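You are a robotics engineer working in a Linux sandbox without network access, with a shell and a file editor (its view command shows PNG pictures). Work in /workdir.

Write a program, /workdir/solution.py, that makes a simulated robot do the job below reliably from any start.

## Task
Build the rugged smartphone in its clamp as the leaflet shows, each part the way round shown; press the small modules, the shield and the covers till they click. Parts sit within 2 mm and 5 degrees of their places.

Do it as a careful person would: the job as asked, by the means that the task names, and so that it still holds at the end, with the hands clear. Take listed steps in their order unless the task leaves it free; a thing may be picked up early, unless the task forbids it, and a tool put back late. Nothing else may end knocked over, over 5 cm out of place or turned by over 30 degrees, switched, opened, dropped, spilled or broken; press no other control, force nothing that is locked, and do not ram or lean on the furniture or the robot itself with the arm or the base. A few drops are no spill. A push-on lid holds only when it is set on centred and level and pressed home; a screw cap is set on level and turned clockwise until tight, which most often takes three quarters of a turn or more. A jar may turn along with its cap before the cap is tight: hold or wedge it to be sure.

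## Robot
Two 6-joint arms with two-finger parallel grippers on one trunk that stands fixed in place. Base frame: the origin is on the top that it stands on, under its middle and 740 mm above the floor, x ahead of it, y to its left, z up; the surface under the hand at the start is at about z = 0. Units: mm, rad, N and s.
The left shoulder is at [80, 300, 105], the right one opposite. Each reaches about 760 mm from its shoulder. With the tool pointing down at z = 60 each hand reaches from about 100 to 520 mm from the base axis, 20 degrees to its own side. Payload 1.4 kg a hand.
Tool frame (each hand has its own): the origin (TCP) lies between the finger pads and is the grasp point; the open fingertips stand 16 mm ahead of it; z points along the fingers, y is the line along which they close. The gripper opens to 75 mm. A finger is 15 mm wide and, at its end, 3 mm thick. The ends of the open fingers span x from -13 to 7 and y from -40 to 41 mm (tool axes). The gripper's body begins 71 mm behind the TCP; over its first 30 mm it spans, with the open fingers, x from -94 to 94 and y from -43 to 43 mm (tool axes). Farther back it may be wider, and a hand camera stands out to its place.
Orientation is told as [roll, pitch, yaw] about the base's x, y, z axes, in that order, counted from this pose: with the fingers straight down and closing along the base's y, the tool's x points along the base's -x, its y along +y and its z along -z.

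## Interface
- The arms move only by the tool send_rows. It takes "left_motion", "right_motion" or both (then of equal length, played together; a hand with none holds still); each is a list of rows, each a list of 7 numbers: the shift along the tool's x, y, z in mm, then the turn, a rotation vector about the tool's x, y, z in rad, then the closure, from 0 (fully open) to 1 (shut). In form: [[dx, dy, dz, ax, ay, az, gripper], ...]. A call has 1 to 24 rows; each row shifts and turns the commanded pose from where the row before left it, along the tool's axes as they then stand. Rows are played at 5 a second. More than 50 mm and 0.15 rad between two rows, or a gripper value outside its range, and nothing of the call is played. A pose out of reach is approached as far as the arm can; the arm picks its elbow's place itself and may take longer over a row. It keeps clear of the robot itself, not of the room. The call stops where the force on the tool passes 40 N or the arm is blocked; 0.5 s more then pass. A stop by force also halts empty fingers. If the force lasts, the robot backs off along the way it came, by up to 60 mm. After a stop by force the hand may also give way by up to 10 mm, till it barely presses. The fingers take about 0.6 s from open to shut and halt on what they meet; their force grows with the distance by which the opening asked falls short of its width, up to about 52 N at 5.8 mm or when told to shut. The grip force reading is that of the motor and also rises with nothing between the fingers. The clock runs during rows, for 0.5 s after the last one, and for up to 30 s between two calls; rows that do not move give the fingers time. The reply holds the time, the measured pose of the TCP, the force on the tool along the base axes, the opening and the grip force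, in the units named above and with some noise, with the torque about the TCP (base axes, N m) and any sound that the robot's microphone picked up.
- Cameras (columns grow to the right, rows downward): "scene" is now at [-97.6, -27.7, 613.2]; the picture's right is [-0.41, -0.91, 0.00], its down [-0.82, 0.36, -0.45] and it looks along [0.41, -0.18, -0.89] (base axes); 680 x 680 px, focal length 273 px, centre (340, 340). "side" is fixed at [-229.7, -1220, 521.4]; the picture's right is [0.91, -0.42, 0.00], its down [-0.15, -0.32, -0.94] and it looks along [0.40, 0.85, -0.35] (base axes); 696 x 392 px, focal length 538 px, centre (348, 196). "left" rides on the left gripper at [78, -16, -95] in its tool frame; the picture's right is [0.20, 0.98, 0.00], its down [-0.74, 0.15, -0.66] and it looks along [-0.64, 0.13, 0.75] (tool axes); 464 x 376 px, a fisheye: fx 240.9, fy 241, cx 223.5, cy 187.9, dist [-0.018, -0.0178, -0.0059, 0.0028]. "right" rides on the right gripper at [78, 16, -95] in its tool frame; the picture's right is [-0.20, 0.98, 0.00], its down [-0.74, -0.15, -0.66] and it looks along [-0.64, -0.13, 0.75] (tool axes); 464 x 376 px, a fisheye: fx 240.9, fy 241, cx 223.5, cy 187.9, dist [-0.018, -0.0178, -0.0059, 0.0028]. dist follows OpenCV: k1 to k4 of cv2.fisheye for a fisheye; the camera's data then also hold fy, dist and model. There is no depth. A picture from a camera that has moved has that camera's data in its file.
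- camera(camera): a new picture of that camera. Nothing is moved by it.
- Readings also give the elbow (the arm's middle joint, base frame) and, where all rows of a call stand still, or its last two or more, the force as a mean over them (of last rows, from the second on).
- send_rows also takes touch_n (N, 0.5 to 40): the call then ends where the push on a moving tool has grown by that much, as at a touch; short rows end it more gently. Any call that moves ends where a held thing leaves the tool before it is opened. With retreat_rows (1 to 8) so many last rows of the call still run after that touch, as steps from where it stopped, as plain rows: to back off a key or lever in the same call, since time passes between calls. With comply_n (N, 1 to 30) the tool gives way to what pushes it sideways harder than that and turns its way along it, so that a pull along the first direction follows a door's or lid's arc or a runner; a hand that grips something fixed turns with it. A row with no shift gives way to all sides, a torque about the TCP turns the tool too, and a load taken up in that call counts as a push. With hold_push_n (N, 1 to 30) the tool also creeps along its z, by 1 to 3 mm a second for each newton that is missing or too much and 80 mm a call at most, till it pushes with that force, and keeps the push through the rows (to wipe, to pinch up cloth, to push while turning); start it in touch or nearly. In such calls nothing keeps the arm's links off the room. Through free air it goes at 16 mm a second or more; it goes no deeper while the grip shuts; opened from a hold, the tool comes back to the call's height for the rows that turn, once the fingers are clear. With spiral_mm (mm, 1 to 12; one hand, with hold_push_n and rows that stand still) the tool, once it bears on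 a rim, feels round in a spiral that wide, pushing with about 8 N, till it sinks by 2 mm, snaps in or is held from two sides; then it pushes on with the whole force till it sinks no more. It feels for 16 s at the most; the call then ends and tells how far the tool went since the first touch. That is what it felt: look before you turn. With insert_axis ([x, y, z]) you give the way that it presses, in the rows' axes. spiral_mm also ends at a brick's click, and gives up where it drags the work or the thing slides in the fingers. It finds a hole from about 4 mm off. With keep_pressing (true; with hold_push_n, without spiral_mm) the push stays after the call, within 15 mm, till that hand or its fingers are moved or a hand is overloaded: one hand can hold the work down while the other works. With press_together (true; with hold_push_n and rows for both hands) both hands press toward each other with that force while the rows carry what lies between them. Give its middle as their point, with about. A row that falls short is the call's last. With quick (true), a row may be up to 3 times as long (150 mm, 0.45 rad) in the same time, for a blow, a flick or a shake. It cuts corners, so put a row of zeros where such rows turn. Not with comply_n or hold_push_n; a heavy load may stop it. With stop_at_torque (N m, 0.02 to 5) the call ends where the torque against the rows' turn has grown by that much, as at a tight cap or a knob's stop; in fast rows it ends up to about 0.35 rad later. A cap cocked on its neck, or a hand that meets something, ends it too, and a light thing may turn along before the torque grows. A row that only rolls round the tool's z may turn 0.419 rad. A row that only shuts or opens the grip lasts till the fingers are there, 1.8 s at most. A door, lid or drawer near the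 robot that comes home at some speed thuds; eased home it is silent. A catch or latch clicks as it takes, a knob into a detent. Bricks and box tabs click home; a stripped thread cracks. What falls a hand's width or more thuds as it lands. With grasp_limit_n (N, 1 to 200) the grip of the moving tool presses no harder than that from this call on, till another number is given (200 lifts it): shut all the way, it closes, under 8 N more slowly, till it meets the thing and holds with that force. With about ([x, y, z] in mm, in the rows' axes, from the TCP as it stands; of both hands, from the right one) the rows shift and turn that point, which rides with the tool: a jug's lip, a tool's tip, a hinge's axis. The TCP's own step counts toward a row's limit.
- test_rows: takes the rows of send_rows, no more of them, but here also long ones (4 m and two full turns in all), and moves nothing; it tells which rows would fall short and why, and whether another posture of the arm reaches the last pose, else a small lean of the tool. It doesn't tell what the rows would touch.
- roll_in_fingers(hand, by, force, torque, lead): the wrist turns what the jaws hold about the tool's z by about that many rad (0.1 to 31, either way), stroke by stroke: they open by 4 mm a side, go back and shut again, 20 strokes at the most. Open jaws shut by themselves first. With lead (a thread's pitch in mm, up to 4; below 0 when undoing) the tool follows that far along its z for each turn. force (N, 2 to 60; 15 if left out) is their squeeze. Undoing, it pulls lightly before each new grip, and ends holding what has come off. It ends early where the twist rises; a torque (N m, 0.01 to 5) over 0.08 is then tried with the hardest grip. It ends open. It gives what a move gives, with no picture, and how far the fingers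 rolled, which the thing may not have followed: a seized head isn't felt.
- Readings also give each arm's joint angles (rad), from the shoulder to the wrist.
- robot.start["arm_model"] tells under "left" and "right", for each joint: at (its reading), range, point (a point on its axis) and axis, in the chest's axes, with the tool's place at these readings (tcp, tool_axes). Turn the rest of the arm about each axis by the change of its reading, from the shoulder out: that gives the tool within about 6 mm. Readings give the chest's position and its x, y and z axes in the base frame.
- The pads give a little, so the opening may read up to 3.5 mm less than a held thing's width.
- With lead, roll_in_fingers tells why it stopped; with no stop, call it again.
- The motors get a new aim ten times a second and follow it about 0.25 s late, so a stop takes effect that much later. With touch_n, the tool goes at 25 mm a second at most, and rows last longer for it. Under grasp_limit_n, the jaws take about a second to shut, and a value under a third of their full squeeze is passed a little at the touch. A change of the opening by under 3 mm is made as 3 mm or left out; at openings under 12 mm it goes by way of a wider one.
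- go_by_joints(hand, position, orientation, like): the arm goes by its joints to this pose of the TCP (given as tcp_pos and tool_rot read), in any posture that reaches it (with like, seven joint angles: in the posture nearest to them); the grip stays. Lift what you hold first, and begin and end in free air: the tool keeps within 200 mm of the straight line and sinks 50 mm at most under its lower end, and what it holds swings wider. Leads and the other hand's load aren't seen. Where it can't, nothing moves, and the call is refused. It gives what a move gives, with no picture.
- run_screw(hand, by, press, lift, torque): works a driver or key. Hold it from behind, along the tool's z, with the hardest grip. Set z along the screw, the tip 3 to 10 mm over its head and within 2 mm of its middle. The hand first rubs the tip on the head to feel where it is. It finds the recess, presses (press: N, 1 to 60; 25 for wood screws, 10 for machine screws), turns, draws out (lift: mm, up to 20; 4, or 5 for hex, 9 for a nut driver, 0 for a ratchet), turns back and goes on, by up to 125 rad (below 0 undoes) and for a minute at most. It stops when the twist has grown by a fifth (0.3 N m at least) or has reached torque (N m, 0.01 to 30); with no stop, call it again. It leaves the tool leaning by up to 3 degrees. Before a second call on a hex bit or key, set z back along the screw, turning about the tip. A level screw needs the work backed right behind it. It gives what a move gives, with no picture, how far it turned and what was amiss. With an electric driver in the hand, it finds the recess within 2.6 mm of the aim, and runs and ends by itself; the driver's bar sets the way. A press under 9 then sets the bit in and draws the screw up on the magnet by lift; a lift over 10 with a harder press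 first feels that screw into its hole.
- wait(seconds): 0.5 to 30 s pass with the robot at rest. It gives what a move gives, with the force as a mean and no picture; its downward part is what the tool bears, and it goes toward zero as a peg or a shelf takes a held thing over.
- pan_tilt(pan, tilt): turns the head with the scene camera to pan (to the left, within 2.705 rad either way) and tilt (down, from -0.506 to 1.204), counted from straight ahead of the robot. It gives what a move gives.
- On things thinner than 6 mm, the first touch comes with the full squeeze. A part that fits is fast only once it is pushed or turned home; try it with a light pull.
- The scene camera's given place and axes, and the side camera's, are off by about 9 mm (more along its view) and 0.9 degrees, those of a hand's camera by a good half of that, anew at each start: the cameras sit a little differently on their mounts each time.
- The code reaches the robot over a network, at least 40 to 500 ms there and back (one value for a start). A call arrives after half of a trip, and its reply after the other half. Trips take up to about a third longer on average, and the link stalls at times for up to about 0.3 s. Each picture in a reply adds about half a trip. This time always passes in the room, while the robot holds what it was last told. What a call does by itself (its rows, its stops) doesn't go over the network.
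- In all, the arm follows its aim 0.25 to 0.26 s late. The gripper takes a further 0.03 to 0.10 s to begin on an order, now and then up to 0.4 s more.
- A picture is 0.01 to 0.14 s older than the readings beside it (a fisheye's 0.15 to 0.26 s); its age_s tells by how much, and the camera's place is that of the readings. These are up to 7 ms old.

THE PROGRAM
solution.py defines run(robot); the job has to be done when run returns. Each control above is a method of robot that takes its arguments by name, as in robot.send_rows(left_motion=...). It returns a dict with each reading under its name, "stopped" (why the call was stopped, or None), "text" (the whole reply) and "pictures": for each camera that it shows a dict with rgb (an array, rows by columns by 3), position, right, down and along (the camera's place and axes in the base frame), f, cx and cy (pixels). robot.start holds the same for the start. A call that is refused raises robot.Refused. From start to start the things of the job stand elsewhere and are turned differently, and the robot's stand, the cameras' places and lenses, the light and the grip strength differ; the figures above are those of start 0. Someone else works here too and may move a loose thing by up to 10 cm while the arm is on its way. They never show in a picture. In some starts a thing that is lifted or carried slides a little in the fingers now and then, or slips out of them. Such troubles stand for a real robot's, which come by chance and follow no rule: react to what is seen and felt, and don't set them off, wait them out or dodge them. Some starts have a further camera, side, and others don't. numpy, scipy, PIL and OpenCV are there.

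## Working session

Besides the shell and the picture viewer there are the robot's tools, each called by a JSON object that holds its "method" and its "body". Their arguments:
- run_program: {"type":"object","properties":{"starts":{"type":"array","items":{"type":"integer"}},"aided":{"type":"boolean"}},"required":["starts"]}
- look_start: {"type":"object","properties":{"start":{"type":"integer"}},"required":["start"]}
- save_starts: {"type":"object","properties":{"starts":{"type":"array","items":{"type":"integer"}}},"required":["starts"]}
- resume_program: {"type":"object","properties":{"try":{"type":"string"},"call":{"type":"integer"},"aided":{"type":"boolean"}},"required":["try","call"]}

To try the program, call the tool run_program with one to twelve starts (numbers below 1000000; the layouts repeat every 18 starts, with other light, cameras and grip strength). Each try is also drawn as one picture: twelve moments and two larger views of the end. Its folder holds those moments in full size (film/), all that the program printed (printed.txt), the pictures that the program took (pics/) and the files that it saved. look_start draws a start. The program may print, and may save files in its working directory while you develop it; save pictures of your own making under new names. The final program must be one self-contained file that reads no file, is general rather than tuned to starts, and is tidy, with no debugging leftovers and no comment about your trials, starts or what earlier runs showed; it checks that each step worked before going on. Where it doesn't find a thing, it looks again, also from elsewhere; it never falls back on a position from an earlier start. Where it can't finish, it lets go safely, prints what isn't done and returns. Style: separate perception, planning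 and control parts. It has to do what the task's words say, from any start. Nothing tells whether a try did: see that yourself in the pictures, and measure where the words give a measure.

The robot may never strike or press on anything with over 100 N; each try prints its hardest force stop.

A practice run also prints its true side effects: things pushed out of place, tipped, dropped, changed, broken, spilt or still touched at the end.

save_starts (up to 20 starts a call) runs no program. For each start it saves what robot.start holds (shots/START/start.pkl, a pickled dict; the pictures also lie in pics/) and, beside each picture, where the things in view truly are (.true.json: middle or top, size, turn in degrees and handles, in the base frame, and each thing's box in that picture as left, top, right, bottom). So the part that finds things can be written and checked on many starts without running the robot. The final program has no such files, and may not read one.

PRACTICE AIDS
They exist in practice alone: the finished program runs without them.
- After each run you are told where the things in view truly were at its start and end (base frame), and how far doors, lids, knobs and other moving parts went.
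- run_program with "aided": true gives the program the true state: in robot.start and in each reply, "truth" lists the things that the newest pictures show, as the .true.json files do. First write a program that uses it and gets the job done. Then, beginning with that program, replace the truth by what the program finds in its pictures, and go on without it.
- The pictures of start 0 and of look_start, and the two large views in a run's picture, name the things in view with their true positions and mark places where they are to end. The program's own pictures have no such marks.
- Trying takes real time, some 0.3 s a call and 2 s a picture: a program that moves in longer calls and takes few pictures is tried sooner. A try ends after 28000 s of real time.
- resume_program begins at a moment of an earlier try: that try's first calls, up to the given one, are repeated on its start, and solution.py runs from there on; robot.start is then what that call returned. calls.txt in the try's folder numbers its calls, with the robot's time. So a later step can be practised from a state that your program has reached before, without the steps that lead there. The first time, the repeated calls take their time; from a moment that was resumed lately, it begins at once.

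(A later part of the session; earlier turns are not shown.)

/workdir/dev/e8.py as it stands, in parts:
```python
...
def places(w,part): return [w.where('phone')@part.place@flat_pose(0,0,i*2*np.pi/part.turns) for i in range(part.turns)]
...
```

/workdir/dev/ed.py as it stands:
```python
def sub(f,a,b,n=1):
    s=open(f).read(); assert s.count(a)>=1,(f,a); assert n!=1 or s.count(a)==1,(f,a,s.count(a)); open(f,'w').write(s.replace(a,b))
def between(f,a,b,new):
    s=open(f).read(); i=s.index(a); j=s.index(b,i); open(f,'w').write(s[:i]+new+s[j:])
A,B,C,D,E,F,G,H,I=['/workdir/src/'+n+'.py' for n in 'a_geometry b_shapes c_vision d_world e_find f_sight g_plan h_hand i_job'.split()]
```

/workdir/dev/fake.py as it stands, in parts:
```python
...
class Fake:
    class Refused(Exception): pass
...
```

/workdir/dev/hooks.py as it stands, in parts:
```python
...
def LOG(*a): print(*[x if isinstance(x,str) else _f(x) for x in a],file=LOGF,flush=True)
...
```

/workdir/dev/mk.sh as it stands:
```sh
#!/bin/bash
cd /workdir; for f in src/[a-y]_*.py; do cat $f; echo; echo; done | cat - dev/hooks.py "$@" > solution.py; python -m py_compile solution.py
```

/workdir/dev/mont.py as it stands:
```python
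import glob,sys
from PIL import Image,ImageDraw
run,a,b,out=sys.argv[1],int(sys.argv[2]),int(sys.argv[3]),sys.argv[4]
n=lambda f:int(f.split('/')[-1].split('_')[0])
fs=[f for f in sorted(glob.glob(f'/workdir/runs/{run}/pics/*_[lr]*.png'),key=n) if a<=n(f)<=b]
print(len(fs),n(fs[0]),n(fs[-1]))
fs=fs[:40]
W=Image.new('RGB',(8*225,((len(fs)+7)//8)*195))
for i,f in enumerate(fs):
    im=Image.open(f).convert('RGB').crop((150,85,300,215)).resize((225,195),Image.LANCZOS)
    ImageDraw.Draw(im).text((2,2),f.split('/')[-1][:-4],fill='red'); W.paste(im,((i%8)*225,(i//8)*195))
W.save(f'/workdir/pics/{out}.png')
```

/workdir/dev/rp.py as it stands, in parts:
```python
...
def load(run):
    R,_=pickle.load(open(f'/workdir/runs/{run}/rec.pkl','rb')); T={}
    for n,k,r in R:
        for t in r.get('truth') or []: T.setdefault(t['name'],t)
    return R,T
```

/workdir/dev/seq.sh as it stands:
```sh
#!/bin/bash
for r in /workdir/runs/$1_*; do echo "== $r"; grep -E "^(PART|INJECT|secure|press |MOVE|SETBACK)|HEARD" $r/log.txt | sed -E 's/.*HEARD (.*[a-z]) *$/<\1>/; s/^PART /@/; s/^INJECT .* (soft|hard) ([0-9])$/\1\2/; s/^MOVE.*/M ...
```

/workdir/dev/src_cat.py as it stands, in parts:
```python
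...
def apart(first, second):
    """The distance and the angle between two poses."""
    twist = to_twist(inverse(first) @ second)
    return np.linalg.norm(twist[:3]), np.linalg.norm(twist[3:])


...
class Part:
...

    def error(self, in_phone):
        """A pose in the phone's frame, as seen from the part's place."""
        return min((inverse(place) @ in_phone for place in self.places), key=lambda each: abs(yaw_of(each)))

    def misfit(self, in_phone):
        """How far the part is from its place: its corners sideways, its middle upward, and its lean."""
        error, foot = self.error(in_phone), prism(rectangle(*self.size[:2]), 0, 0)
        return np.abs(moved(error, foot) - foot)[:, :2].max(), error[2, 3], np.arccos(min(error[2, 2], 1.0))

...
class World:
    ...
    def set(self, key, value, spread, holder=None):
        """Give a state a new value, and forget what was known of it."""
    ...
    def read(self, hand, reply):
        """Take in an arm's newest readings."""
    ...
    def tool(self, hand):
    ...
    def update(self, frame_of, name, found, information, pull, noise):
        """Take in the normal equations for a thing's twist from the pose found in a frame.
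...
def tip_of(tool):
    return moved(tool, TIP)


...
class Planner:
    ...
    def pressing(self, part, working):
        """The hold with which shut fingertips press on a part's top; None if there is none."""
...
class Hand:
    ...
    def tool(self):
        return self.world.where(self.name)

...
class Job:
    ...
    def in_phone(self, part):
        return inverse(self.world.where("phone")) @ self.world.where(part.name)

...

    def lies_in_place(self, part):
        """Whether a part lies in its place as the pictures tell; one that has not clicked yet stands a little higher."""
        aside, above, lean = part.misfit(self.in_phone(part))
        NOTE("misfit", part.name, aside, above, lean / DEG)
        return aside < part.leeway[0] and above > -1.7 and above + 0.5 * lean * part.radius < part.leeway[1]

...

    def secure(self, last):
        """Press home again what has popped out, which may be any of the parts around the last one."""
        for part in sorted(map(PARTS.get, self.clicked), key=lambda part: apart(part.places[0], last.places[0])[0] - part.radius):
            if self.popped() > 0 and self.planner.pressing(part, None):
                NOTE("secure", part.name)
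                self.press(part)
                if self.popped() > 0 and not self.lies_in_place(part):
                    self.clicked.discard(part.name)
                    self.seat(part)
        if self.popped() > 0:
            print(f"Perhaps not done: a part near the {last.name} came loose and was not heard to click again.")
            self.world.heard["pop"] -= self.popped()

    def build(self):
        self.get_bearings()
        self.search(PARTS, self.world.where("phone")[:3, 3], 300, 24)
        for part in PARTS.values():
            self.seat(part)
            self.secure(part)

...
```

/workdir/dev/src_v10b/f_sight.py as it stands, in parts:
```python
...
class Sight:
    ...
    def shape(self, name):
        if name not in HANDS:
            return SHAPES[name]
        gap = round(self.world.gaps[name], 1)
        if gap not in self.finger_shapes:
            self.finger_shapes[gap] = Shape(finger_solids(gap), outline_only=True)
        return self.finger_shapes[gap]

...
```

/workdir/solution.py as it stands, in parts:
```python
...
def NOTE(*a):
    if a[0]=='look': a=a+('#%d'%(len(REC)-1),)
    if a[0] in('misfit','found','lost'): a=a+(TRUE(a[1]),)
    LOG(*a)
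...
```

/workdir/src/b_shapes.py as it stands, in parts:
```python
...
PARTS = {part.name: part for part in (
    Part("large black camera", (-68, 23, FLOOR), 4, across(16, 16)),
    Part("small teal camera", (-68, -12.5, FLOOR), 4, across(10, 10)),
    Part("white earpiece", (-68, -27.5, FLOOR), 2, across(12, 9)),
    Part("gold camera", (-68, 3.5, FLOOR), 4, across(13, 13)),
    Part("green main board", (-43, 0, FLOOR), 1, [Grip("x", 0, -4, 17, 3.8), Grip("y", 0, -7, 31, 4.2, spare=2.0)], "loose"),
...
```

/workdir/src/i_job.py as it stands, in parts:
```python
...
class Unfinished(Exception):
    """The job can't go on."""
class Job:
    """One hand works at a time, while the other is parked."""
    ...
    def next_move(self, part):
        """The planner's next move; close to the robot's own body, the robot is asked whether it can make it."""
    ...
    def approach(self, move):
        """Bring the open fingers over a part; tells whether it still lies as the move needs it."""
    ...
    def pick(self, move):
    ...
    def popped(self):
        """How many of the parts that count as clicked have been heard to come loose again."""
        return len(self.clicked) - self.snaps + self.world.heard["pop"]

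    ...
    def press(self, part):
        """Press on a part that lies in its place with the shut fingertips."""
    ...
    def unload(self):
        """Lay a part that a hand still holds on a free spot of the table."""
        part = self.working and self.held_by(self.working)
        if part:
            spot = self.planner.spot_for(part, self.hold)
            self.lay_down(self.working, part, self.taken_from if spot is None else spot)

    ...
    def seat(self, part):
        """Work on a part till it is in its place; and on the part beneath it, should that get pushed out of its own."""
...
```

```bash
cd /workdir && awk '/^PART large black/{c++} c==1' runs/056_start3006/log.txt | awk '/^PART small teal/{f=1} f' | grep -v -E "^ *fit|taken" | sed -E "s/ +/ /g; s/\[ /[/g; s/ \]/]/g" | cut -c1-150 | awk '/^pre /{g=1} g' | head -90
```

```text
pre [-0.4 -0.05 5.18 -0.14 -0.09 -0.02]
 r t243.4 n2 [0. 0. 0.] spiral_mm tip [257.93 -29.47 20.9] F (-1.20 -1.70 -1.20) gap 8.80 STOP it sank and bears again, or is held from two sides; the
 r t245.9 n1 [0. 0. 0.] tip [258.34 -29.65 20.9] F (-0.70 0.10 -0.40) gap 12.80 
 r t247.0 n1 [0.42 -0.01 -19.64] tip [257.05 -30.87 38.17] F (0.70 0.30 -3.50) gap 12.80 HEARD pop 
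look right small teal camera #101
final [-0.16 0.04 -0.61 0.5 0.62 0.77]
misfit small teal camera 0.23 -0.61 0.80 
secure small teal camera
press (right x 1) 0.00
 r t251.0 n1 [0.58 -1.55 -3.15] tip [257.95 -32.73 40.95] F (-1.40 -0.60 -0.10) gap 12.80 
 r t252.5 n1 [0. 0. 0.] tip [257.96 -32.87 41.75] F (0.30 0.30 -1.40) gap 0.00 
 r t253.6 n1 [-0.79 2.8 7.33] tip [259.48 -29.49 37.19] F (-1.60 -2.00 1.20) gap 0.00 
 r t254.7 n1 [0.4 -0.44 2.27] tip [259.5 -29.02 35.06] F (0.80 0.20 -1.00) gap 0.00 
look right small teal camera #106
 r t258.3 n1 [0.32 -1.04 6.27] tip [258.58 -30.26 30.83] F (-0.20 -0.10 1.40) gap 0.00 
 r t259.4 n1 [-0.24 0.17 1.29] tip [259.05 -29.65 30.32] F (-0.60 -0.50 0.80) gap 0.00 
bear
 r t260.8 n2 [-0.06 -0.38 13.99] tip [258.82 -29.82 25.92] F (3.60 2.60 11.30) gap 0.00 
 r t262.1 n2 [-0.06 -0.38 13.99] tip [258.05 -29.4 25.01] F (2.20 0.90 15.30) gap 0.00 
 r t263.4 n2 [-0.06 -0.38 13.99] tip [257.55 -29.13 24.22] F (0.90 -1.30 22.50) gap 0.00 
 r t264.7 n2 [-0.04 -0.29 10.62] tip [257.25 -29.14 23.52] F (1.40 -1.50 26.50) gap 0.00 
 r t265.8 n1 [-0.02 -0.15 5.62] tip [257.05 -29.43 22.73] F (0.80 -4.30 28.90) gap 0.00 
 r t266.9 n1 [-0.02 -0.11 4.] tip [255.85 -29.98 19.85] F (0.10 -4.70 28.90) gap 0.00 
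 r t268.0 n1 [-0.02 -0.11 4.] tip [255.54 -30.55 18.97] F (0.30 -5.20 30.80) gap 0.00 
 r t269.1 n1 [-0.02 -0.11 4.] tip [255.52 -30.51 18.9] F (1.30 -5.50 33.40) gap 0.00 
 r t271.6 n8 [0.15 1.04 -37.99] tip [257.73 -28.89 24.36] F (-0.90 -5.90 14.80) gap 0.00 
 r t273.1 n3 [0.06 0.41 -14.74] tip [258.32 -29.3 25.76] F (-2.70 -5.10 6.70) gap 0.00 
 r t274.2 n1 [0.02 0.13 -4.62] tip [258.24 -29.25 25.95] F (-2.20 -4.60 3.80) gap 0.00 
 r t276.4 n1 [-0.52 -0.45 -18.59] tip [257.6 -30.39 41.2] F (-0.20 0.10 -1.40) gap 0.00 
look right small teal camera #122
misfit small teal camera 0.36 -0.08 2.50 
secure small teal camera
press (right y 2) 0.00
 r t283.6 n16 [-6.45 1.89 3.63] tip [261.22 -29.75 44.39] F (-0.30 0.30 0.80) gap 0.00 
 r t284.7 n1 [0.27 2.25 9.5] tip [258.12 -30.15 34.41] F (0.10 -0.10 1.30) gap 0.00 
look right small teal camera #125
 r t288.8 n1 [-0.39 -0.52 4.14] tip [258.67 -29.11 29.83] F (1.00 2.80 1.20) gap 0.00 
 r t289.9 n1 [0.66 -0.32 0.43] tip [258.72 -29.64 29.14] F (1.70 2.60 0.80) gap 0.00 
bear
 r t291.2 n2 [0.36 -0.19 13.99] tip [259.24 -28.86 25.94] F (2.10 3.80 8.90) gap 0.00 
 r t292.5 n2 [0.36 -0.19 13.99] tip [259.46 -29.34 24.95] F (0.70 3.10 14.80) gap 0.00 
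 r t293.8 n2 [0.36 -0.19 13.99] tip [259.3 -29.33 24.37] F (-1.60 1.80 21.30) gap 0.00 
 r t295.1 n2 [0.31 -0.16 12.12] tip [258.57 -30.32 22.71] F (-2.80 2.00 28.10) gap 0.00 
 r t296.1 n1 [0.1 -0.05 4.] tip [258.08 -30.75 22.13] F (-2.80 1.00 27.80) gap 0.00 
 r t297.2 n1 [0.1 -0.05 4.] tip [257.76 -30.92 20.03] F (-2.90 -0.90 29.80) gap 0.00 
 r t298.3 n1 [0.1 -0.05 4.] tip [257.49 -31.36 19.08] F (-2.30 1.60 31.40) gap 0.00 
 r t300.8 n8 [-0.92 0.48 -35.48] tip [258.94 -29.31 24.74] F (-3.20 -3.20 13.30) gap 0.00 
 r t302.3 n3 [-0.33 0.17 -12.87] tip [259.05 -29.18 25.75] F (-3.50 -3.00 3.30) gap 0.00 
 r t304.6 n1 [-0.16 -0.95 -18.66] tip [259.27 -29.93 41.82] F (-2.00 -2.30 -1.00) gap 0.00 
look right small teal camera #139
misfit small teal camera 0.19 -0.21 2.31 
secure large black camera
press (right y 2) 0.00
 r t307.7 n5 [5.47 -35.26 2.21] tip [295.07 -29.96 48.02] F (-0.50 0.60 0.60) gap 0.00 
 r t308.8 n1 [0.54 1.61 11.82] tip [292.87 -30.38 35.31] F (-0.30 0.80 0.40) gap 0.00 
look right large black camera #142
 r t312.4 n1 [0.14 -0.62 3.85] tip [293.09 -30.37 30.51] F (0.30 0.10 1.50) gap 0.00 
bear
 r t313.7 n2 [0.39 -0.23 13.99] tip [293.64 -30.1 25.9] F (-0.20 1.50 7.50) gap 0.00 
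 r t315.0 n2 [0.39 -0.23 13.99] tip [293.81 -30.56 24.83] F (-2.60 -0.20 12.70) gap 0.00 
 r t316.3 n2 [0.39 -0.23 13.99] tip [293.84 -30.51 24.3] F (-0.10 2.80 20.70) gap 0.00 
 r t317.6 n2 [0.36 -0.21 12.87] tip [293.65 -30.46 23.66] F (-2.00 1.20 25.40) gap 0.00 
 r t318.7 n1 [0.19 -0.11 7.] tip [293.04 -31.12 22.88] F (-2.90 1.80 27.90) gap 0.00 
 r t319.8 n1 [0.11 -0.07 4.] tip [292.48 -31.46 21.99] F (-3.00 0.40 29.70) gap 0.00 
 r t320.9 n1 [0.11 -0.07 4.] tip [292.05 -31.99 20.07] F (-3.80 -0.60 29.40) gap 0.00 
 r t322.0 n1 [0.11 -0.07 4.] tip [291.96 -32.15 18.56] F (-2.70 0.30 30.90) gap 0.00 
 r t323.1 n1 [0.11 -0.07 4.] tip [291.85 -32.08 18.06] F (-4.00 0.50 33.90) gap 0.00 
 r t325.6 n8 [-1.07 0.63 -38.61] tip [293.37 -30.17 24.26] F (-4.50 -0.80 17.30) gap 0.00 
 r t327.3 n4 [-0.49 0.29 -17.87] tip [293.33 -30.21 25.63] F (-2.60 -1.80 7.90) gap 0.00 
 r t328.6 n2 [-0.17 0.1 -6.12] tip [293.41 -30.33 25.84] F (-3.30 -3.00 4.00) gap 0.00 
 r t330.8 n1 [-0.86 -0.29 -18.63] tip [292.85 -32.28 41.13] F (0.60 1.70 -1.10) gap 0.00 
look right large black camera #158
misfit large black camera 1.05 2.35 0.72 
```

```bash
cd /workdir && cat dev/pops.py; for n in 029 031 032 035 049 050 055 056; do dev/seq.sh $n; done 2>/dev/null | awk '/^==/{r=$2; sub(/.*\//,"",r)} /pop/{print r": "$0}' | cut -c1-260; python - <<'E'
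import pickle,glob,collections
C=collections.Counter()
for f in glob.glob('/workdir/runs/05[056]*/rec.pkl')+glob.glob('/workdir/runs/03*/rec.pkl'):
    REC,V=pickle.load(open(f,'rb'))
    for n,k,r in REC:
        if r.get('heard'): C[n,str(r['heard'])]+=1
print(C)
E
```

```text
import pickle,glob,sys,numpy as np
for run in sorted(glob.glob('/workdir/runs/0[23][0-9]*')):
    try: L=open(run+'/log.txt').read()
    except Exception: continue
    if not any('HEARD' in l and 'pop' in l for l in L.split('\n')): continue
    R,V=pickle.load(open(run+'/rec.pkl','rb'))
    part=None; ps=[]
    for l in L.split('\n'):
        if l.startswith('PART'): part=l[5:]
        if 'HEARD' in l and 'pop' in l: ps.append(part)
    i=0
    for j,(n,k,r) in enumerate(R):
        if 'pop' in str(r.get('heard')):
            h='left' if 'left_motion' in k or k.get('hand')=='left' else 'right'
            print(run[14:],ps[i] if i<len(ps) else '',j,n,r['heard'],'rot',r[h+'_tool_rot'],'gap',R[j-1][2].get(h+'_finger_gap'),r[h+'_finger_gap'],len(k.get(h+'_motion',[]))); i+=1
029_start56: yellow card reader M <pop, pop> p -0.12 p -0.12 <snap> S(yellow) p -0.12 S(loudspeaker) p -0.12 <snap> S(silver) p -0.12 <snap> 
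032_start62: loudspeaker M <snap> <pop> <snap> 
049_start1003: large black camera M M <snap> <pop> INJECT large black camera 1 S(large) p 0.00 
049_start1003: small teal camera M <snap> <pop> INJECT small teal camera 1 S(small) p 0.00 
049_start1003: white earpiece M <snap> <pop> INJECT white earpiece 1 S(white) p 0.00 
049_start1003: gold camera M <snap> <pop> INJECT gold camera 1 S(gold) p 0.00 
049_start1003: red headphone jack M M <snap> <pop> INJECT red headphone jack 1 S(red) p 0.00 
049_start1003: blue charging module M <snap> <pop> INJECT blue charging module 1 S(blue) p 0.00 <snap> 
049_start1003: loudspeaker M <snap> <pop> <snap> <pop> INJECT loudspeaker 1 S(loudspeaker) p 0.00 
049_start1003: silver buzzer M <snap> <pop> INJECT silver buzzer 1 S(silver) p 0.00 
049_start1003: yellow card reader M <snap> <pop> INJECT yellow card reader 1 S(yellow) p 0.00 
049_start1017: small teal camera M <snap> <pop> INJECT small teal camera 1 S(small) p -0.12 
049_start1017: white earpiece M <snap> <pop> INJECT white earpiece 1 S(white) p 0.00 
049_start1017: gold camera M <snap> <pop> INJECT gold camera 1 S(gold) p 0.00 <snap> 
049_start1017: red headphone jack M <snap> <pop> INJECT red headphone jack 1 S(red) p 0.00 
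049_start29: large black camera M <snap> <pop> INJECT large black camera 1 S(large) p 0.00 
049_start29: small teal camera M <go_by_joints snap> <pop> INJECT small teal camera 1 S(small) p 0.00 
049_start56: large black camera M <snap> <pop> INJECT large black camera 1 S(large) p 0.00 
049_start56: small teal camera M <snap> <pop> INJECT small teal camera 1 S(small) p 0.00 <snap> 
049_start56: white earpiece M <snap> <pop> INJECT white earpiece 1 S(white) p 0.00 
050_start1017: small teal camera M <snap> <pop> soft1 S(small) p 0.00 <snap> 
050_start1017: white earpiece M <snap> <pop> hard1 <snap> 
050_start1017: gold camera M <snap> <pop> soft1 S(gold) p 0.00 <snap> 
050_start1017: red headphone jack M <snap> <pop> soft1 S(red) p 0.00 <snap> 
050_start1017: blue charging module M !go in M <snap> <pop> hard1 <snap> 
050_start1017: loudspeaker M !grip M <snap> <pop> soft1 S(loudspeaker) p 0.00 <snap> 
050_start1017: silver buzzer M <snap> <pop> <snap> 
050_start1017: yellow card reader M <snap> <pop> soft1 S(yellow) p 0.00 <snap> 
050_start1017: grey speaker cover M <snap> <pop> hard1 M !grip M !where it M <snap> 
050_start29: large black camera M <snap> <pop> hard1 <snap> 
050_start29: small teal camera M <snap> <pop> soft1 S(small) p 0.00 <snap> 
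050_start29: white earpiece M !grip M M <snap> <pop> soft1 S(white) p 0.00 <snap> 
050_start29: gold camera M <snap> <pop> hard1 !go in M <snap> 
050_start29: red headphone jack M <snap> <pop> soft1 S(red) p 0.00 <snap> 
050_start29: blue charging module M <snap> <pop> soft1 S(blue) p 0.00 <snap> 
050_start29: loudspeaker M <snap> <pop> hard1 <snap> 
050_start29: silver buzzer M M <snap> <pop> soft1 S(silver) p 0.00 <snap> 
050_start56: large black camera M <snap> <pop> hard1 <snap> 
050_start56: small teal camera M <snap> <pop> soft1 S(small) p 0.00 <snap> 
050_start56: white earpiece M <snap> <pop> soft1 S(white) p 0.00 <snap> 
050_start56: gold camera M <snap> <pop> hard1 <snap> 
050_start56: red headphone jack M <snap> <pop> soft1 S(red) p -0.12 <snap> 
050_start56: silver buzzer M <snap> <pop> soft1 S(silver) p -0.12 <snap> 
050_start56: yellow card reader M <snap> <pop> S(yellow) p -0.12 <snap> 
056_start3001: gold camera M <snap> <pop> S(gold) p 0.00 <snap> 
056_start3006: small teal camera M <snap> <pop> S(small) p 0.00 S(small) p 0.00 S(large) p 0.00 
056_start3006: large black camera M !grip M !where it M <pop> <snap> S(small) p 0.00 S(small) p 0.00 S(large) p 0.00 
056_start3006: large black camera M <pop> <snap> 
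056_start3007: orange battery door M <pop> <snap> S(orange) p 0.00 S(orange) p 0.00 S(grey) p 0.00 S(black) p -0.12 S(copper) p -0.62 S(orange) p 0.00 S(orange) p 0.00 S(grey) p 0.00 S(black) p -0.12 S(copper) p -0.62 
Counter({('send_rows', 'snap'): 435, ('send_rows', 'pop'): 30})
```

```bash
cd /workdir && head -40 dev/fake.py; echo ------; head -30 dev/exp_last.py; echo -----; cat dev/inject_pop.py; echo ----; head -30 dev/rp.py
```

```text
# kinematic stand-in: checks that the code runs
import sys,os; os.makedirs('/tmp/fk',exist_ok=True); os.chdir('/tmp/fk'); exec(open('/workdir/solution.py').read())
import json
class Fake:
    class Refused(Exception): pass
    def __init__(s,n):
        s.start=pickle.load(open(f'/workdir/shots/{n}/start.pkl','rb')); s.start['truth']=json.load(open(f'/workdir/shots/{n}/pics/000_scene.true.json'))['things']; s.T={h:read_pose(s.start,h) for h in HANDS}; s.l=dict(s.start); s.ch={h:Chain(s.start,h) for h in HANDS}
    def send_rows(s,**k):
        from scipy.spatial.transform import Rotation as R
        s.l=dict(s.l,stopped=None,text='')
        for h in HANDS:
            for r in k.get(h+'_motion',[]):
                assert np.linalg.norm(r[:3])<=50 and np.linalg.norm(r[3:6])<=.15; s.T[h]=s.T[h]@from_twist(np.array(r[:6])); s.l[h+'_finger_gap']=75*(1-r[6])
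                if s.ch[h].margin(s.ch[h].solve(s.T[h]))<0: print('LIMIT',h,s.ch[h].solve(s.T[h]))
            s.l[h+'_tcp_pos']=s.T[h][:3,3]; s.l[h+'_tool_rot']=R.from_matrix(s.T[h][:3,:3]@DOWN).as_euler('xyz')
        return s.l
    def go_by_joints(s,**k): return dict(s.l,stopped=None,text='')
    def test_rows(s,**k): return dict(text='')
    def camera(s,camera): d=dict(s.start['pictures'][camera]); d['rgb']=d['rgb'] if camera=='scene' else d['rgb']*0+np.uint8(TABLE); return dict(pictures={camera:d})
t=time.time(); run(Fake(int(sys.argv[1]))); print(time.time()-t,len(REC))
------

def build(s):
    w=s.world; s.get_bearings(); pre=list(PARTS.values())[-4:]
    s.search([p.name for p in pre],w.where('phone')[:3,3],300,24)
    for p in pre: s.seat(p); s.secure(p)
    for n in ('black camera cover','grey speaker cover'):
        e=inverse(PARTS[n].places[0])@w.values[n]; LOG('end',n[:3],'%5.2f %5.2f y%5.2f'%(e[0,3],e[1,3],yaw_of(e)/DEG))
Job.build=build
-----

_out=Job.pulled_out; DONE=set()
def pulled_out(s,hand,part):
    if s.listen(part) and part.name not in DONE and (part.module or part.lid) and not s.popped():
        DONE.add(part.name); pops=s.world.heard['pop']; t0=hand.tool()
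        for _ in range(14):
            hand.shift(2.5*UP)
            if s.world.heard['pop']>pops or tip_of(hand.tool())[2]>tip_of(t0)[2]+4: break
        soft=(len(DONE)+int(s.robot.start['left_tcp_pos'][2]*10))%3>0 and part.module
        LOG('INJECT',part.name,'soft' if soft else 'hard',s.world.heard['pop']-pops)
        hand.relax()
        if s.world.heard['pop']>pops and soft:
            hand.settle(shifted(t0,5*UP),0.6,1.0); hand.settle(shifted(t0,1.2*UP),0.8,0.6,tries=6); hand.relax()
    return _out(s,hand,part)
Job.pulled_out=pulled_out
----
# replay helpers
exec(open('/workdir/dev/lib.py').read())
def TRACE(*a): pass
def truth_pose(t): return flat_pose(*t['centre'][:2],t['yaw']*DEG)
def load(run):
    R,_=pickle.load(open(f'/workdir/runs/{run}/rec.pkl','rb')); T={}
    for n,k,r in R:
        for t in r.get('truth') or []: T.setdefault(t['name'],t)
    return R,T
```

```bash
cd /workdir && cat > dev/resume.py <<'E'

class Replay:
    """Gives the recorded replies of the first N calls, then passes calls on to the live robot."""
    def __init__(s,robot):
        s.r=robot; s.R=pickle.load(open(f'/workdir/runs/{RUN}/rec.pkl','rb'))[0]; s.i=0; s.start=s.R[0][2]; s.Refused=robot.Refused
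    def __getattr__(s,n):
        def f(**k):
            if s.i>=N: return getattr(s.r,n)(**k)
            m,kk,r=s.R[s.i+1]
            if m!=n:
                if n=='go_by_joints': raise s.Refused('replayed')
                raise RuntimeError('replay diverged at %d: %s for %s'%(s.i+1,n,m))
            for a in kk:
                if a.endswith('motion') and (a not in k or np.shape(k[a])!=np.shape(kk[a]) or np.abs(np.subtract(k[a],kk[a])).max()>0.05): raise RuntimeError('rows diverged at %d'%(s.i+1))
            s.i+=1
            if s.i==N: LOG('LIVE')
            return r
        return f
_run2=run
def run(robot): _run2(Replay(robot))
E
cat > /tmp/x1.py <<'E'
RUN,N='056_start3006',139
def secure(s,last):
    if s.popped()>0:
        s.press(last); s.press(last)
        s.clicked.discard(last.name); s.planner.setbacks[last.name,'press']=2; s.seat(last)
        LOG('END',s.popped()); raise Unfinished('end')
Job.secure=secure
E
dev/mk.sh /tmp/x1.py dev/resume.py; sed -n 137,141p runs/056_start3006/calls.txt
```

```text
137 303.5 s go_by_joints
138 304.6 s send_rows
139 304.9 s camera
140 307.7 s send_rows
141 308.8 s send_rows
```

{"method": "resume_program", "body": {"try": "056_start3006", "call": 139, "aided": true}}

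```text
start 3006: the program ran to its end; ended at 416 s after 39 calls; force stops 0; side effects: none; picture: runs/057_start3006/film.png
truly, at the start (base frame, mm): green main board middle [193.0, 18.0, 4.0], turned 5.0 degrees; silver battery middle [109.0, 69.0, 5.0], turned 41.0 degrees; large black camera middle [351.0, -106.0, 4.0], turned -136.0 degrees; gold camera middle [322.0, 42.0, 4.0], turned 40.0 degrees; small teal camera middle [164.0, -233.0, 4.0], turned -169.0 degrees; white earpiece middle [374.0, -7.0, 4.0], turned -77.0 degrees; loudspeaker middle [355.0, -204.0, 4.0], turned -64.0 degrees; blue charging module middle [355.0, -276.0, 4.0], turned -103.0 degrees; yellow card reader middle [244.0, -436.0, 3.0], turned -24.0 degrees; silver buzzer middle [186.0, -473.0, 3.0], turned 51.0 degrees; red headphone jack middle [187.0, -87.0, 4.0], turned -59.0 degrees; black camera cover middle [378.0, -391.0, 7.0], turned 180.0 degrees; grey speaker cover middle [278.0, -334.0, 7.0], turned -164.0 degrees; orange battery door middle [174.0, -348.0, 7.0], turned 157.0 degrees; copper shield middle [172.0, 164.0, 3.0], turned 75.0 degrees; leaflet middle [511.0, -123.0, 133.0], turned -91.0 degrees
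truly, at the end (base frame, mm): green main board middle [193.0, 18.0, 4.0], turned 5.0 degrees; silver battery middle [109.0, 69.0, 5.0], turned 41.0 degrees; large black camera middle [298.0, -32.0, 23.0], turned -180.0 degrees; gold camera middle [322.0, 42.0, 4.0], turned 40.0 degrees; small teal camera middle [262.0, -32.0, 23.0], turned 90.0 degrees; white earpiece middle [374.0, -7.0, 4.0], turned -77.0 degrees; loudspeaker middle [355.0, -204.0, 4.0], turned -64.0 degrees; blue charging module middle [355.0, -276.0, 4.0], turned -103.0 degrees; yellow card reader middle [244.0, -436.0, 3.0], turned -24.0 degrees; silver buzzer middle [186.0, -473.0, 3.0], turned 51.0 degrees; red headphone jack middle [187.0, -87.0, 4.0], turned -59.0 degrees; black camera cover middle [378.0, -391.0, 7.0], turned 180.0 degrees; grey speaker cover middle [278.0, -334.0, 7.0], turned -164.0 degrees; orange battery door middle [174.0, -348.0, 7.0], turned 157.0 degrees; copper shield middle [172.0, 164.0, 3.0], turned 75.0 degrees; leaflet middle [511.0, -123.0, 133.0], turned -91.0 degrees
Stopped: end.
Not done: white earpiece; gold camera; green main board; copper shield; red headphone jack; blue charging module; loudspeaker; silver buzzer; yellow card reader; silver battery; black camera cover; grey speaker cover; orange battery door.
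calls 179 pics 47 cpu 105
```

```bash
cd /workdir && cat > dev/live.sh <<'E'
#!/bin/bash
awk '/^LIVE/{f=1} f' /workdir/runs/$1/log.txt | grep -v -E "^ *fit|taken" | sed -E "s/ +/ /g; s/\[ /[/g; s/ \]/]/g" | grep -E "${2:-.}" | cut -c1-${W:-150}
E
chmod +x dev/live.sh; dev/live.sh 057_start3006 "HEARD|MOVE|misfit|pre |post|grip|END|bear|SETB"; python - <<'E'
import pickle
REC,V=pickle.load(open('/workdir/runs/056_start3006/rec.pkl','rb'))
for i in range(94,102):
    n,k,r=REC[i]; print(i,n,r.get('t'),r.get('heard'),r.get('right_tcp_pos'),r.get('right_finger_gap'),r.get('right_contact_force'),(r.get('stopped') or '')[:300])
E
python dev/mont.py 056_start3006 88 139 m1
```

```text
misfit small teal camera 0.19 -0.21 2.31 
MOVE small teal camera (right y 2) 0.00 place
grip small teal camera [-0.17 -0.05 -1.98] -1.20
grip small teal camera [-0.86 -0.06 0.82] -1.20
 r t374.2 n1 [0.16 -0.93 -18.05] tip [260.96 -27.13 40.59] F (3.10 4.10 1.40) gap 8.80 HEARD pop 
pre [-0.33 -0.2 4.23 0.01 0.03 0.38]
 r t399.2 n2 [0. 0. 0.] spiral_mm tip [259.2 -29.35 22.66] F (-0.30 -0.20 0.60) gap 8.80 STOP it sank and bears again, or is held from two sides; the 
misfit small teal camera 0.27 0.48 0.58 TRUE [263.0, -32.0] yaw 90.0 tilt 1 z [18.0, 27.0]
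misfit small teal camera 0.25 0.53 0.83 TRUE [262.0, -32.0] yaw 90.0 tilt 0 z [18.0, 27.0]
END 1
94 camera None None None None None 
95 send_rows 225.1 None [263.0, -27.2, 45.4] 8.8 [0.0, -0.3, 0.6] 
96 camera None None None None None 
97 send_rows 243.4 snap [262.1, -27.4, 39.9] 8.8 [-1.2, -1.7, -1.2] stopped in row 2 (right hand): it sank and bears again, or is held from two sides; the commanded pose is now the measured one
98 go_by_joints 244.4 None [262.3, -27.5, 39.9] 8.8 [-0.3, -0.7, -0.6] 
99 send_rows 245.9 None [262.5, -27.6, 39.9] 12.8 [-0.7, 0.1, -0.4] 
100 send_rows 247.0 pop [261.0, -28.8, 57.2] 12.8 [0.7, 0.3, -3.5] 
101 camera None None None None None 
11 88 131
```

View /workdir/pics/m1.png

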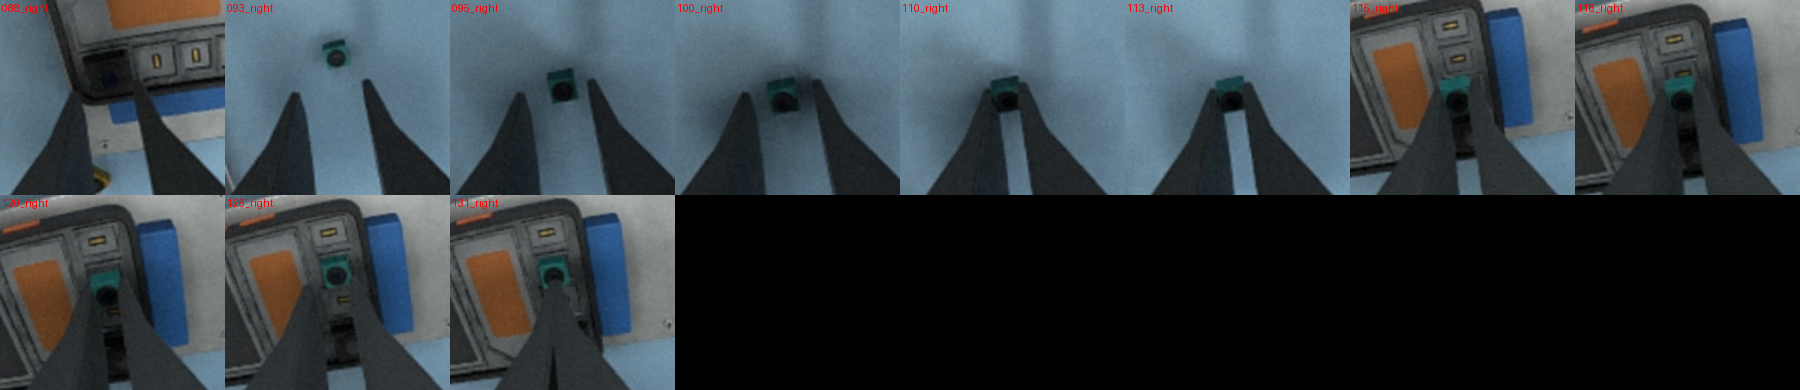

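```bash
cd /workdir && cat > /tmp/x2.py <<'E'
RUN,N='056_start3007',674
def secure(s,last):
    if s.popped()>0:
        for name in ('orange battery door','grey speaker cover','black camera cover'):
            part=PARTS[name]; s.world.seated.discard(name); LOG('PULL',name)
            for _ in range(4):
                try:
                    move=s.next_move(part)
                    if s.approach(move): s.pick(move); break
                except Setback as e: LOG('SETBACK',e)
            s.clicked.discard(name); s.unload()
        raise Unfinished('end')
Job.secure=secure
E
dev/mk.sh /tmp/x2.py dev/resume.py; python - <<'E'
import pickle,glob
for f in glob.glob('/workdir/runs/056*/rec.pkl'):
    REC,V=pickle.load(open(f,'rb'))
    for i,(n,k,r) in enumerate(REC):
        if ('snap' in r.get('text','') or 'heard' in r.get('text','')) and not r.get('heard'): print(f,i,n,r['text'][-200:])
n,k,r=REC[96]; print([x for x in REC if x[0]=='camera'][0][2]['text'])
E
```

```text
taken
```

{"method": "resume_program", "body": {"try": "056_start3007", "call": 674}}

```text
start 3007: the program ran to its end; ended at 1196 s after 93 calls; force stops 0; side effects: none; picture: runs/058_start3007/film.png
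truly, at the start (base frame, mm): green main board middle [128.0, 168.0, 4.0], turned 86.0 degrees; silver battery middle [303.0, 325.0, 5.0], turned 86.0 degrees; large black camera middle [377.0, 208.0, 4.0], turned -62.0 degrees; gold camera middle [219.0, 167.0, 4.0], turned 7.0 degrees; small teal camera middle [385.0, 63.0, 4.0], turned 86.0 degrees; white earpiece middle [298.0, 137.0, 4.0], turned 38.0 degrees; loudspeaker middle [179.0, 75.0, 4.0], turned 15.0 degrees; blue charging module middle [272.0, -253.0, 4.0], turned -155.0 degrees; yellow card reader middle [220.0, -312.0, 3.0], turned -167.0 degrees; silver buzzer middle [170.0, -59.0, 3.0], turned 61.0 degrees; red headphone jack middle [359.0, 23.0, 4.0], turned 16.0 degrees; black camera cover middle [311.0, -165.0, 7.0], turned 8.0 degrees; grey speaker cover middle [324.0, -372.0, 7.0], turned 87.0 degrees; orange battery door middle [187.0, -231.0, 7.0], turned 131.0 degrees; copper shield middle [199.0, 293.0, 3.0], turned 34.0 degrees; leaflet middle [524.0, 0.0, 133.0], turned -90.0 degrees
truly, at the end (base frame, mm): green main board middle [275.0, 43.0, 22.0], turned -90.0 degrees; silver battery middle [275.0, -3.0, 23.0], turned -90.0 degrees; large black camera middle [298.0, 68.0, 23.0], turned -90.0 degrees; gold camera middle [278.0, 68.0, 23.0], turned 90.0 degrees; small teal camera middle [262.0, 68.0, 23.0], turned 90.0 degrees; white earpiece middle [247.0, 68.0, 22.0], turned 89.0 degrees; loudspeaker middle [295.0, -56.0, 22.0], turned -90.0 degrees; blue charging module middle [268.0, -70.0, 22.0], turned -90.0 degrees; yellow card reader middle [270.0, -46.0, 21.0], turned 90.0 degrees; silver buzzer middle [249.0, -47.0, 21.0], turned 90.0 degrees; red headphone jack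 middle [248.0, -69.0, 22.0], turned -90.0 degrees; black camera cover middle [351.0, 184.0, 7.0], turned 0.0 degrees; grey speaker cover middle [292.0, -203.0, 7.0], turned 0.0 degrees; orange battery door middle [141.0, 4.0, 7.0], turned -180.0 degrees; copper shield middle [268.0, 43.0, 24.0], turned -90.0 degrees
Stopped: end.
Not done: black camera cover; grey speaker cover; orange battery door.
calls 768 pics 198 cpu 227
```

```bash
cd /workdir && dev/live.sh 058_start3007 "HEARD|MOVE|PULL|END|SETB"; python - <<'E'
import pickle,glob,collections,numpy as np
# in which kind of call were snaps heard; and how long are the gaps between calls
C=collections.Counter(); G=[]
for f in glob.glob('/workdir/runs/056*/rec.pkl'):
    REC,V=pickle.load(open(f,'rb'))
    for i,(n,k,r) in enumerate(REC):
        if r.get('heard'): C[n,'spiral_mm' in k,r['heard']]+=1
print(C)
E
```

```text
PULL orange battery door
 l t1103.4 n1 [-1.49 0.58 -18.89] tip [275.36 -8.42 46.23] F (-1.30 2.10 -0.90) gap 16.70 HEARD pop 
PULL grey speaker cover
 r t1142.3 n1 [-0.77 -0.77 -18.66] tip [277.32 -56.99 44.45] F (0.50 0.50 -0.70) gap 22.90 HEARD pop 
PULL black camera cover
 l t1177.4 n2 [-0.09 1.73 -20.23] tip [276.27 62.32 47.04] F (-0.20 0.30 -0.80) gap 20.80 HEARD pop 
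Counter({('send_rows', True, 'snap'): 82, ('send_rows', False, 'snap'): 77, ('send_rows', False, 'pop'): 5})
```

```bash
cd /workdir && grep -n "heard\|doubts\|self.snaps" src/*.py | cut -c1-190
```

```text
src/a_geometry.py:5:leaflet's order, sets them in and presses them home, and goes on only once it has heard or seen that a step worked.
src/d_world.py:105:        self.barred, self.heard = [], collections.Counter()
src/h_hand.py:34:        self.world.heard.update(re.findall("snap|pop", str(reply.get("heard"))))
src/h_hand.py:124:        snaps, start = self.world.heard["snap"], tip_of(self.tool())
src/h_hand.py:128:            if lack <= 0 or skid > 5 or self.world.heard["snap"] > snaps:
src/i_job.py:25:        self.clicked, self.snaps, self.doubts, self.hold, self.taken_from = set(), 0, [], None, None
src/i_job.py:331:        if self.world.heard["snap"] > self.snaps:
src/i_job.py:333:        self.snaps = self.world.heard["snap"]
src/i_job.py:337:        """How many of the parts that count as clicked have been heard to come loose again."""
src/i_job.py:338:        return len(self.clicked) - self.snaps + self.world.heard["pop"]
src/i_job.py:492:            self.doubts.append(f"a part near the {last.name} came loose and was not heard to click again")
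src/i_job.py:493:            self.world.heard["pop"] -= self.popped()
src/i_job.py:518:    undone = [name for name in PARTS if name not in job.world.seated] + job.doubts
```

```bash
cd /workdir && cat > /tmp/e.py <<'E'
exec(open('/workdir/dev/ed.py').read())
sub(D,'self.barred, self.heard = [], collections.Counter()','self.barred, self.heard = [], []')
sub(H,'self.world.heard.update(re.findall("snap|pop", str(reply.get("heard"))))','self.world.heard += re.findall("snap|pop", str(reply.get("heard")))')
sub(H,'snaps, start = self.world.heard["snap"], tip_of(self.tool())','sounds, start = len(self.world.heard), tip_of(self.tool())')
sub(H,'or self.world.heard["snap"] > snaps:','or "snap" in self.world.heard[sounds:]:')
sub(I,'self.clicked, self.snaps, self.doubts, self.hold, self.taken_from = set(), 0, [], None, None','self.clicked, self.snaps, self.unheard, self.hold, self.taken_from = set(), 0, 0, None, None')
sub(I,'''        if self.world.heard["snap"] > self.snaps:
            self.clicked.add(part.name)
        self.snaps = self.world.heard["snap"]
''','''        snaps, self.snaps = self.snaps, self.world.heard.count("snap")
        if self.snaps > snaps:
            self.clicked.add(part.name)
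''')
sub(I,'''return len(self.clicked) - self.snaps + self.world.heard["pop"]''','''return len(self.clicked) - self.snaps - self.unheard + self.world.heard.count("pop")''')
sub(I,'''    def lies_in_place(self, part):
        """Whether a part lies in its place as the pictures tell; one that has not clicked yet stands a little higher."""
        aside, above, lean = part.misfit(self.in_phone(part))
''','''    def lies_in_place(self, part, leniency=1.0):
        """Whether a part lies in its place as the pictures tell; one that has not clicked yet stands a little higher."""
        aside, above, lean = np.divide(part.misfit(self.in_phone(part)), leniency)
''')
s=open(I).read()
a=s.index('    def secure(self, last):'); b=s.index('    def build(self):')
s=s[:a]+'''    def seat_anew(self, part):
        self.clicked.discard(part.name)
        self.seat(part)

    def secure(self, last):
        """Press home again what has popped out, which may be any of the parts around the last one."""
        clicked = [part for part in PARTS.values() if part.name in self.clicked]
        suspects = sorted((part for part in clicked if last.gap_to(part) < 12 and not any(map(part.lies_under, clicked))), key=last.gap_to)
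        for part in (suspects[:1] + suspects) * 2:
            if self.popped() > 0 and self.planner.pressing(part, None):
                NOTE("secure", part.name)
                self.press(part)
                if self.popped() > 0 and not self.lies_in_place(part, 1.0 if part is last else 1.6):
                    self.seat_anew(part)
        if self.popped() > 0 and last in suspects and self.world.heard[-1] == "pop":
            self.seat_anew(last)
        if self.popped() > 0:  # A click may go unheard, and a part that is home stays silent under a press.
            print(f"No click answered a pop near the {last.name}; the parts there were pressed again and lie in their places.")
            self.unheard += self.popped()

'''+s[b:]
s=s.replace(''' if name not in job.world.seated] + job.doubts''',''' if name not in job.world.seated]''')
open(I,'w').write(s)
sub(B,'''    def error(self, in_phone):''','''    def gap_to(self, other):
        """About how far apart two parts are in the phone; least for the part itself."""
        return apart(self.places[0], other.places[0])[0] - self.radius - other.radius if other is not self else -np.inf

    def lies_under(self, other):
        return other.lid and not self.lid and abs(self.places[0][0, 3] - other.places[0][0, 3]) < other.size[0] / 2

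    def error(self, in_phone):''')
E
python /tmp/e.py; sed -i "s/s.world.heard\['pop'\]/s.world.heard.count('pop')/g" dev/inject_pop.py; dev/mk.sh; python - <<'E'
exec(open('/workdir/dev/src_cat.py').read()) if False else None
import os; os.chdir('/tmp')
exec(open('/workdir/solution.py').read())
P=list(PARTS.values())
for i,last in enumerate(P):
    cl=[p for p in P[:i+1] if p.clicks]
    print(last.name,'->',[p.name.split()[-2][:3]+p.name.split()[-1][:3] if ' ' in p.name else p.name[:4] for p in sorted((p for p in cl if last.gap_to(p)<12 and not any(map(p.lies_under,cl))),key=last.gap_to)])
E
```

```text
large black camera -> ['blacam']
small teal camera -> ['teacam']
white earpiece -> ['whiear', 'teacam']
gold camera -> ['golcam', 'blacam', 'teacam']
green main board -> ['golcam', 'teacam', 'blacam', 'whiear']
copper shield -> ['copshi', 'golcam', 'teacam', 'whiear', 'blacam']
red headphone jack -> ['heajac']
blue charging module -> ['chamod', 'heajac']
loudspeaker -> ['loud', 'chamod']
silver buzzer -> ['silbuz', 'heajac', 'chamod']
yellow card reader -> ['carrea', 'loud', 'silbuz', 'chamod']
silver battery -> ['copshi', 'carrea', 'loud', 'silbuz']
black camera cover -> ['camcov']
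grey speaker cover -> ['specov']
orange battery door -> ['batdoo', 'specov', 'camcov']
```

```bash
cd /workdir && cat > /tmp/e.py <<'E'
exec(open('/workdir/dev/ed.py').read())
sub(I,'''; the parts there were pressed again and lie in their places.")''',''', so a part there may be loose.")''')
E
python /tmp/e.py; for r in 3005 3009 3010 3008; do echo "== $r"; grep -v -E "^ *fit|taken|^look" runs/056_start$r/log.txt | grep -B6 -A3 "SETBACK.*slipped" | sed -E "s/ +/ /g; s/\[ /[/g; s/ \]/]/g" | cut -c1-190; done
```

```text
== 3005
 l t933.3 n1 [0.2 0.53 0.56] tip [207.59 377.55 4.77] F (1.10 1.00 0.50) gap 74.50 
 l t934.8 n1 [0. 0. 0.] tip [207.53 377.51 4.77] F (-1.10 0.60 -0.30) gap 63.50 
grip silver battery [0.2 -0.38 0.34] -0.50
 l t938.4 n1 [2.37 1.17 -19.66] tip [206.53 376.33 23.22] F (-1.00 -0.30 -1.20) gap 63.50 
 l t942.4 n24 [180.11 -120.87 -32.37] tip [292.15 358.38 63.62] F (0.60 -0.10 0.00) gap 39.70 STOP the held thing left the tool; the commanded pose is now the 
 l t944.0 n1 [1.16 0.83 -14.82] tip [291.72 357.85 77.17] F (-0.10 -0.60 -0.20) gap 3.80 
SETBACK the silver battery slipped out of the fingers
 l t944.9 n1 [0. 0. 0.] tip [291.94 357.85 78.01] F (-0.30 1.00 0.20) gap 0.00 
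 l t948.7 n15 [-8.04 -12.66 -27.1] tip [312.15 362.9 105.46] F (-0.50 0.40 -0.10) gap 0.00 
found silver battery 0.54 [265.43 374.61] False 
== 3009
 l t1124.1 n1 [-0.11 -0.31 0.49] tip [261.75 150.96 4.59] F (0.00 1.30 0.70) gap 65.40 
 l t1125.5 n1 [0. 0. 0.] tip [261.84 150.95 4.56] F (-0.80 -0.20 -0.80) gap 53.60 
grip silver battery [0.06 -0.17 0.07] -0.40
 l t1129.1 n2 [-0.22 -0.24 -20.34] tip [260.29 152.9 23.05] F (-1.40 3.40 -0.90) gap 53.60 
 l t1133.3 n24 [-93.83 64.96 -15.35] tip [266.27 147.63 61.61] F (1.30 1.00 -0.60) gap 28.20 STOP the held thing left the tool; the commanded pose is now the 
 l t1135.1 n1 [-0.39 -0.78 -14.6] tip [265.29 148.72 74.89] F (-1.00 1.30 -1.60) gap 0.00 
SETBACK the silver battery slipped out of the fingers
 l t1138.9 n16 [-12.23 17.04 -27.75] tip [281.12 135.2 105.26] F (-1.20 0.70 -0.30) gap 0.00 
found silver battery 0.53 [259.42 154.41] False 
direct 0.82
== 3010
 l t1100.6 n1 [-0.98 -0.1 -0.47] tip [382.21 225.25 4.86] F (-4.40 0.50 0.20) gap 65.50 
 l t1102.4 n1 [0. 0. 0.] tip [382.01 225.4 5.03] F (0.40 0.60 0.20) gap 53.40 
grip silver battery [-0.37 0.52 0.38] -0.60
 l t1105.6 n1 [0.92 0.68 -19.26] tip [380.4 225.52 21.06] F (1.30 0.10 -2.40) gap 53.40 
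 l t1109.6 n23 [7.25 -242.48 -13.65] tip [312.08 138.19 61.17] F (0.60 -0.60 1.60) gap 37.80 STOP the held thing left the tool; the commanded pose is now the 
 l t1111.6 n1 [0.46 1.11 -15.84] tip [310.94 138.58 73.65] F (-3.70 3.10 -1.70) gap 0.00 
SETBACK the silver battery slipped out of the fingers
 l t1113.5 n5 [-18.92 -0.26 -29.48] tip [329.54 128.26 104.78] F (-1.80 1.20 -1.70) gap 0.00 
found silver battery 0.53 [328.62 150.63] False 
detour 0.07 1.47
== 3008
 l t443.1 n1 [-0.1 -0.28 0.51] tip [305.49 18.27 4.02] F (-1.90 1.50 -0.20) gap 28.90 
 l t444.4 n1 [0. 0. 0.] tip [305.63 18.12 3.8] F (0.20 0.90 -0.60) gap 15.60 
grip green main board [0.13 -0.37 -0.34] -1.40
 l t449.6 n1 [-1.03 1.41 -19.41] tip [302.98 19.54 17.33] F (-0.10 -0.30 -1.40) gap 15.60 
 l t455.2 n14 [-91.55 22.77 -18.07] tip [307.35 24.86 57.78] F (-1.00 0.70 -1.20) gap 0.00 STOP the held thing left the tool; the commanded pose is now the 
 l t457.1 n1 [-0.42 1.03 -14.51] tip [307.68 25.36 69.11] F (0.10 -0.10 -1.90) gap 0.00 
SETBACK the green main board slipped out of the fingers
 l t461.0 n16 [-9.1 -12.91 -34.09] tip [322.53 14.38 104.17] F (-0.10 1.00 -0.90) gap 0.00 
found grey speaker cover 0.61 [378.53 -187.54] True 
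found green main board 0.49 [305.75 24.73] False 
```

```bash
cd /workdir && for r in runs/0[2-5]*; do n=$(grep -c slipped $r/printed.txt 2>/dev/null); [ "${n:-0}" -gt 0 ] && echo "$(basename $r | sed 's/_start/:/') $(grep slipped $r/printed.txt | awk '{print $(NF-5)}' | tr '\n' ',') $(grep -E 'Stopped|built' $r/printed.txt | cut -c1-70)"; done
```

```text
020:41 board,board, The phone is built.
020:50 shield, Stopped: the silver buzzer would not go into its place. Not done: silv
020:52 battery, Stopped: the silver battery was not found. Not done: silver battery, b
022:50 door, The phone is built.
025:45 battery, The phone is built.
029:57 board,battery, The phone is built.
030:60 battery, The phone is built.
031:20 camera, Stopped: the large black camera would not go into its place. Not done:
031:23 camera,board,board,jack,buzzer,door, The phone is built.
031:24 board, Stopped: the green main board was not found. Not done: green main boar
032:63 battery, The phone is built.
033:1006 camera, The phone is built.
051:2020 battery,battery, The phone is built.
051:2023 battery,battery, The phone is built.
051:2024 battery, The phone is built.
056:3005 battery, The phone is built.
056:3008 board, The phone is built.
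056:3009 battery, The phone is built.
056:3010 battery, The phone is built.
```

```bash
cd /workdir && python - <<'E'
import pickle
for run,nm in (('020_start52','silver battery'),('031_start24','green main board')):
    R,_=pickle.load(open(f'runs/{run}/rec.pkl','rb')); last=None
    for i,(n,k,r) in enumerate(R):
        for t in r.get('truth') or []:
            if t['name']==nm: last=(i,t['centre'],t['yaw'],t['tilt'],t.get('foot_top_z'))
    print(run,len(R),last)
E
grep -c INJECT runs/031_start24/log.txt; grep -B4 "SETBACK.*slipped" runs/031_start24/log.txt | cut -c1-160;  grep -B4 "SETBACK.*slipped" runs/020_start52/log.txt | cut -c1-160
```

```text
020_start52 686 (685, [375.0, -53.0, 23.0], -90.0, 0, [18.0, 27.0])
031_start24 289 (288, [326.0, 39.0, 23.0], 99.0, 173, [17.0, 28.0])
1
INJECT green main board
  l t419.0 n1 [-0.18 -0.13 -12.] tip [316.64 38.47 72.99] F (4.70 -3.50 0.80) gap 23.80   
  l t420.7 n1 [0. 0. 0.] tip [315.65 39.28 72.78] F (0.40 0.90 -0.20) gap 0.00   
  l t421.8 n1 [0.26 0.38 -13.77] tip [315.09 39.76 85.69] F (-2.60 1.40 -1.20) gap 0.00   
SETBACK the green main board slipped out of the fingers
    fit copper shield        sup 0.75 n 213 sur 0.6 
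room 5.52 78.85
  r t912.5 n1 [0.12 -0.37 9.64] tip [376.59 -47.57 33.93] F (5.60 3.10 0.90) gap 23.40 STOP the held thing left the tool; the commanded pose is now the   
  r t914.1 n1 [-0.07 -0.41 -14.72] tip [377.97 -47.36 48.59] F (-3.30 -0.40 -0.50) gap 0.00   
SETBACK the silver battery slipped out of the fingers
```

```bash
cd /workdir && cat > /tmp/x1.py <<'E'
RUN,N='056_start3006',101
_sec=Job.secure
def secure(s,last):
    p=s.popped(); _sec(s,last)
    if p: LOG('END',s.popped()); raise Unfinished('end')
Job.secure=secure
E
dev/mk.sh /tmp/x1.py dev/resume.py
```

```text
(no output)
```

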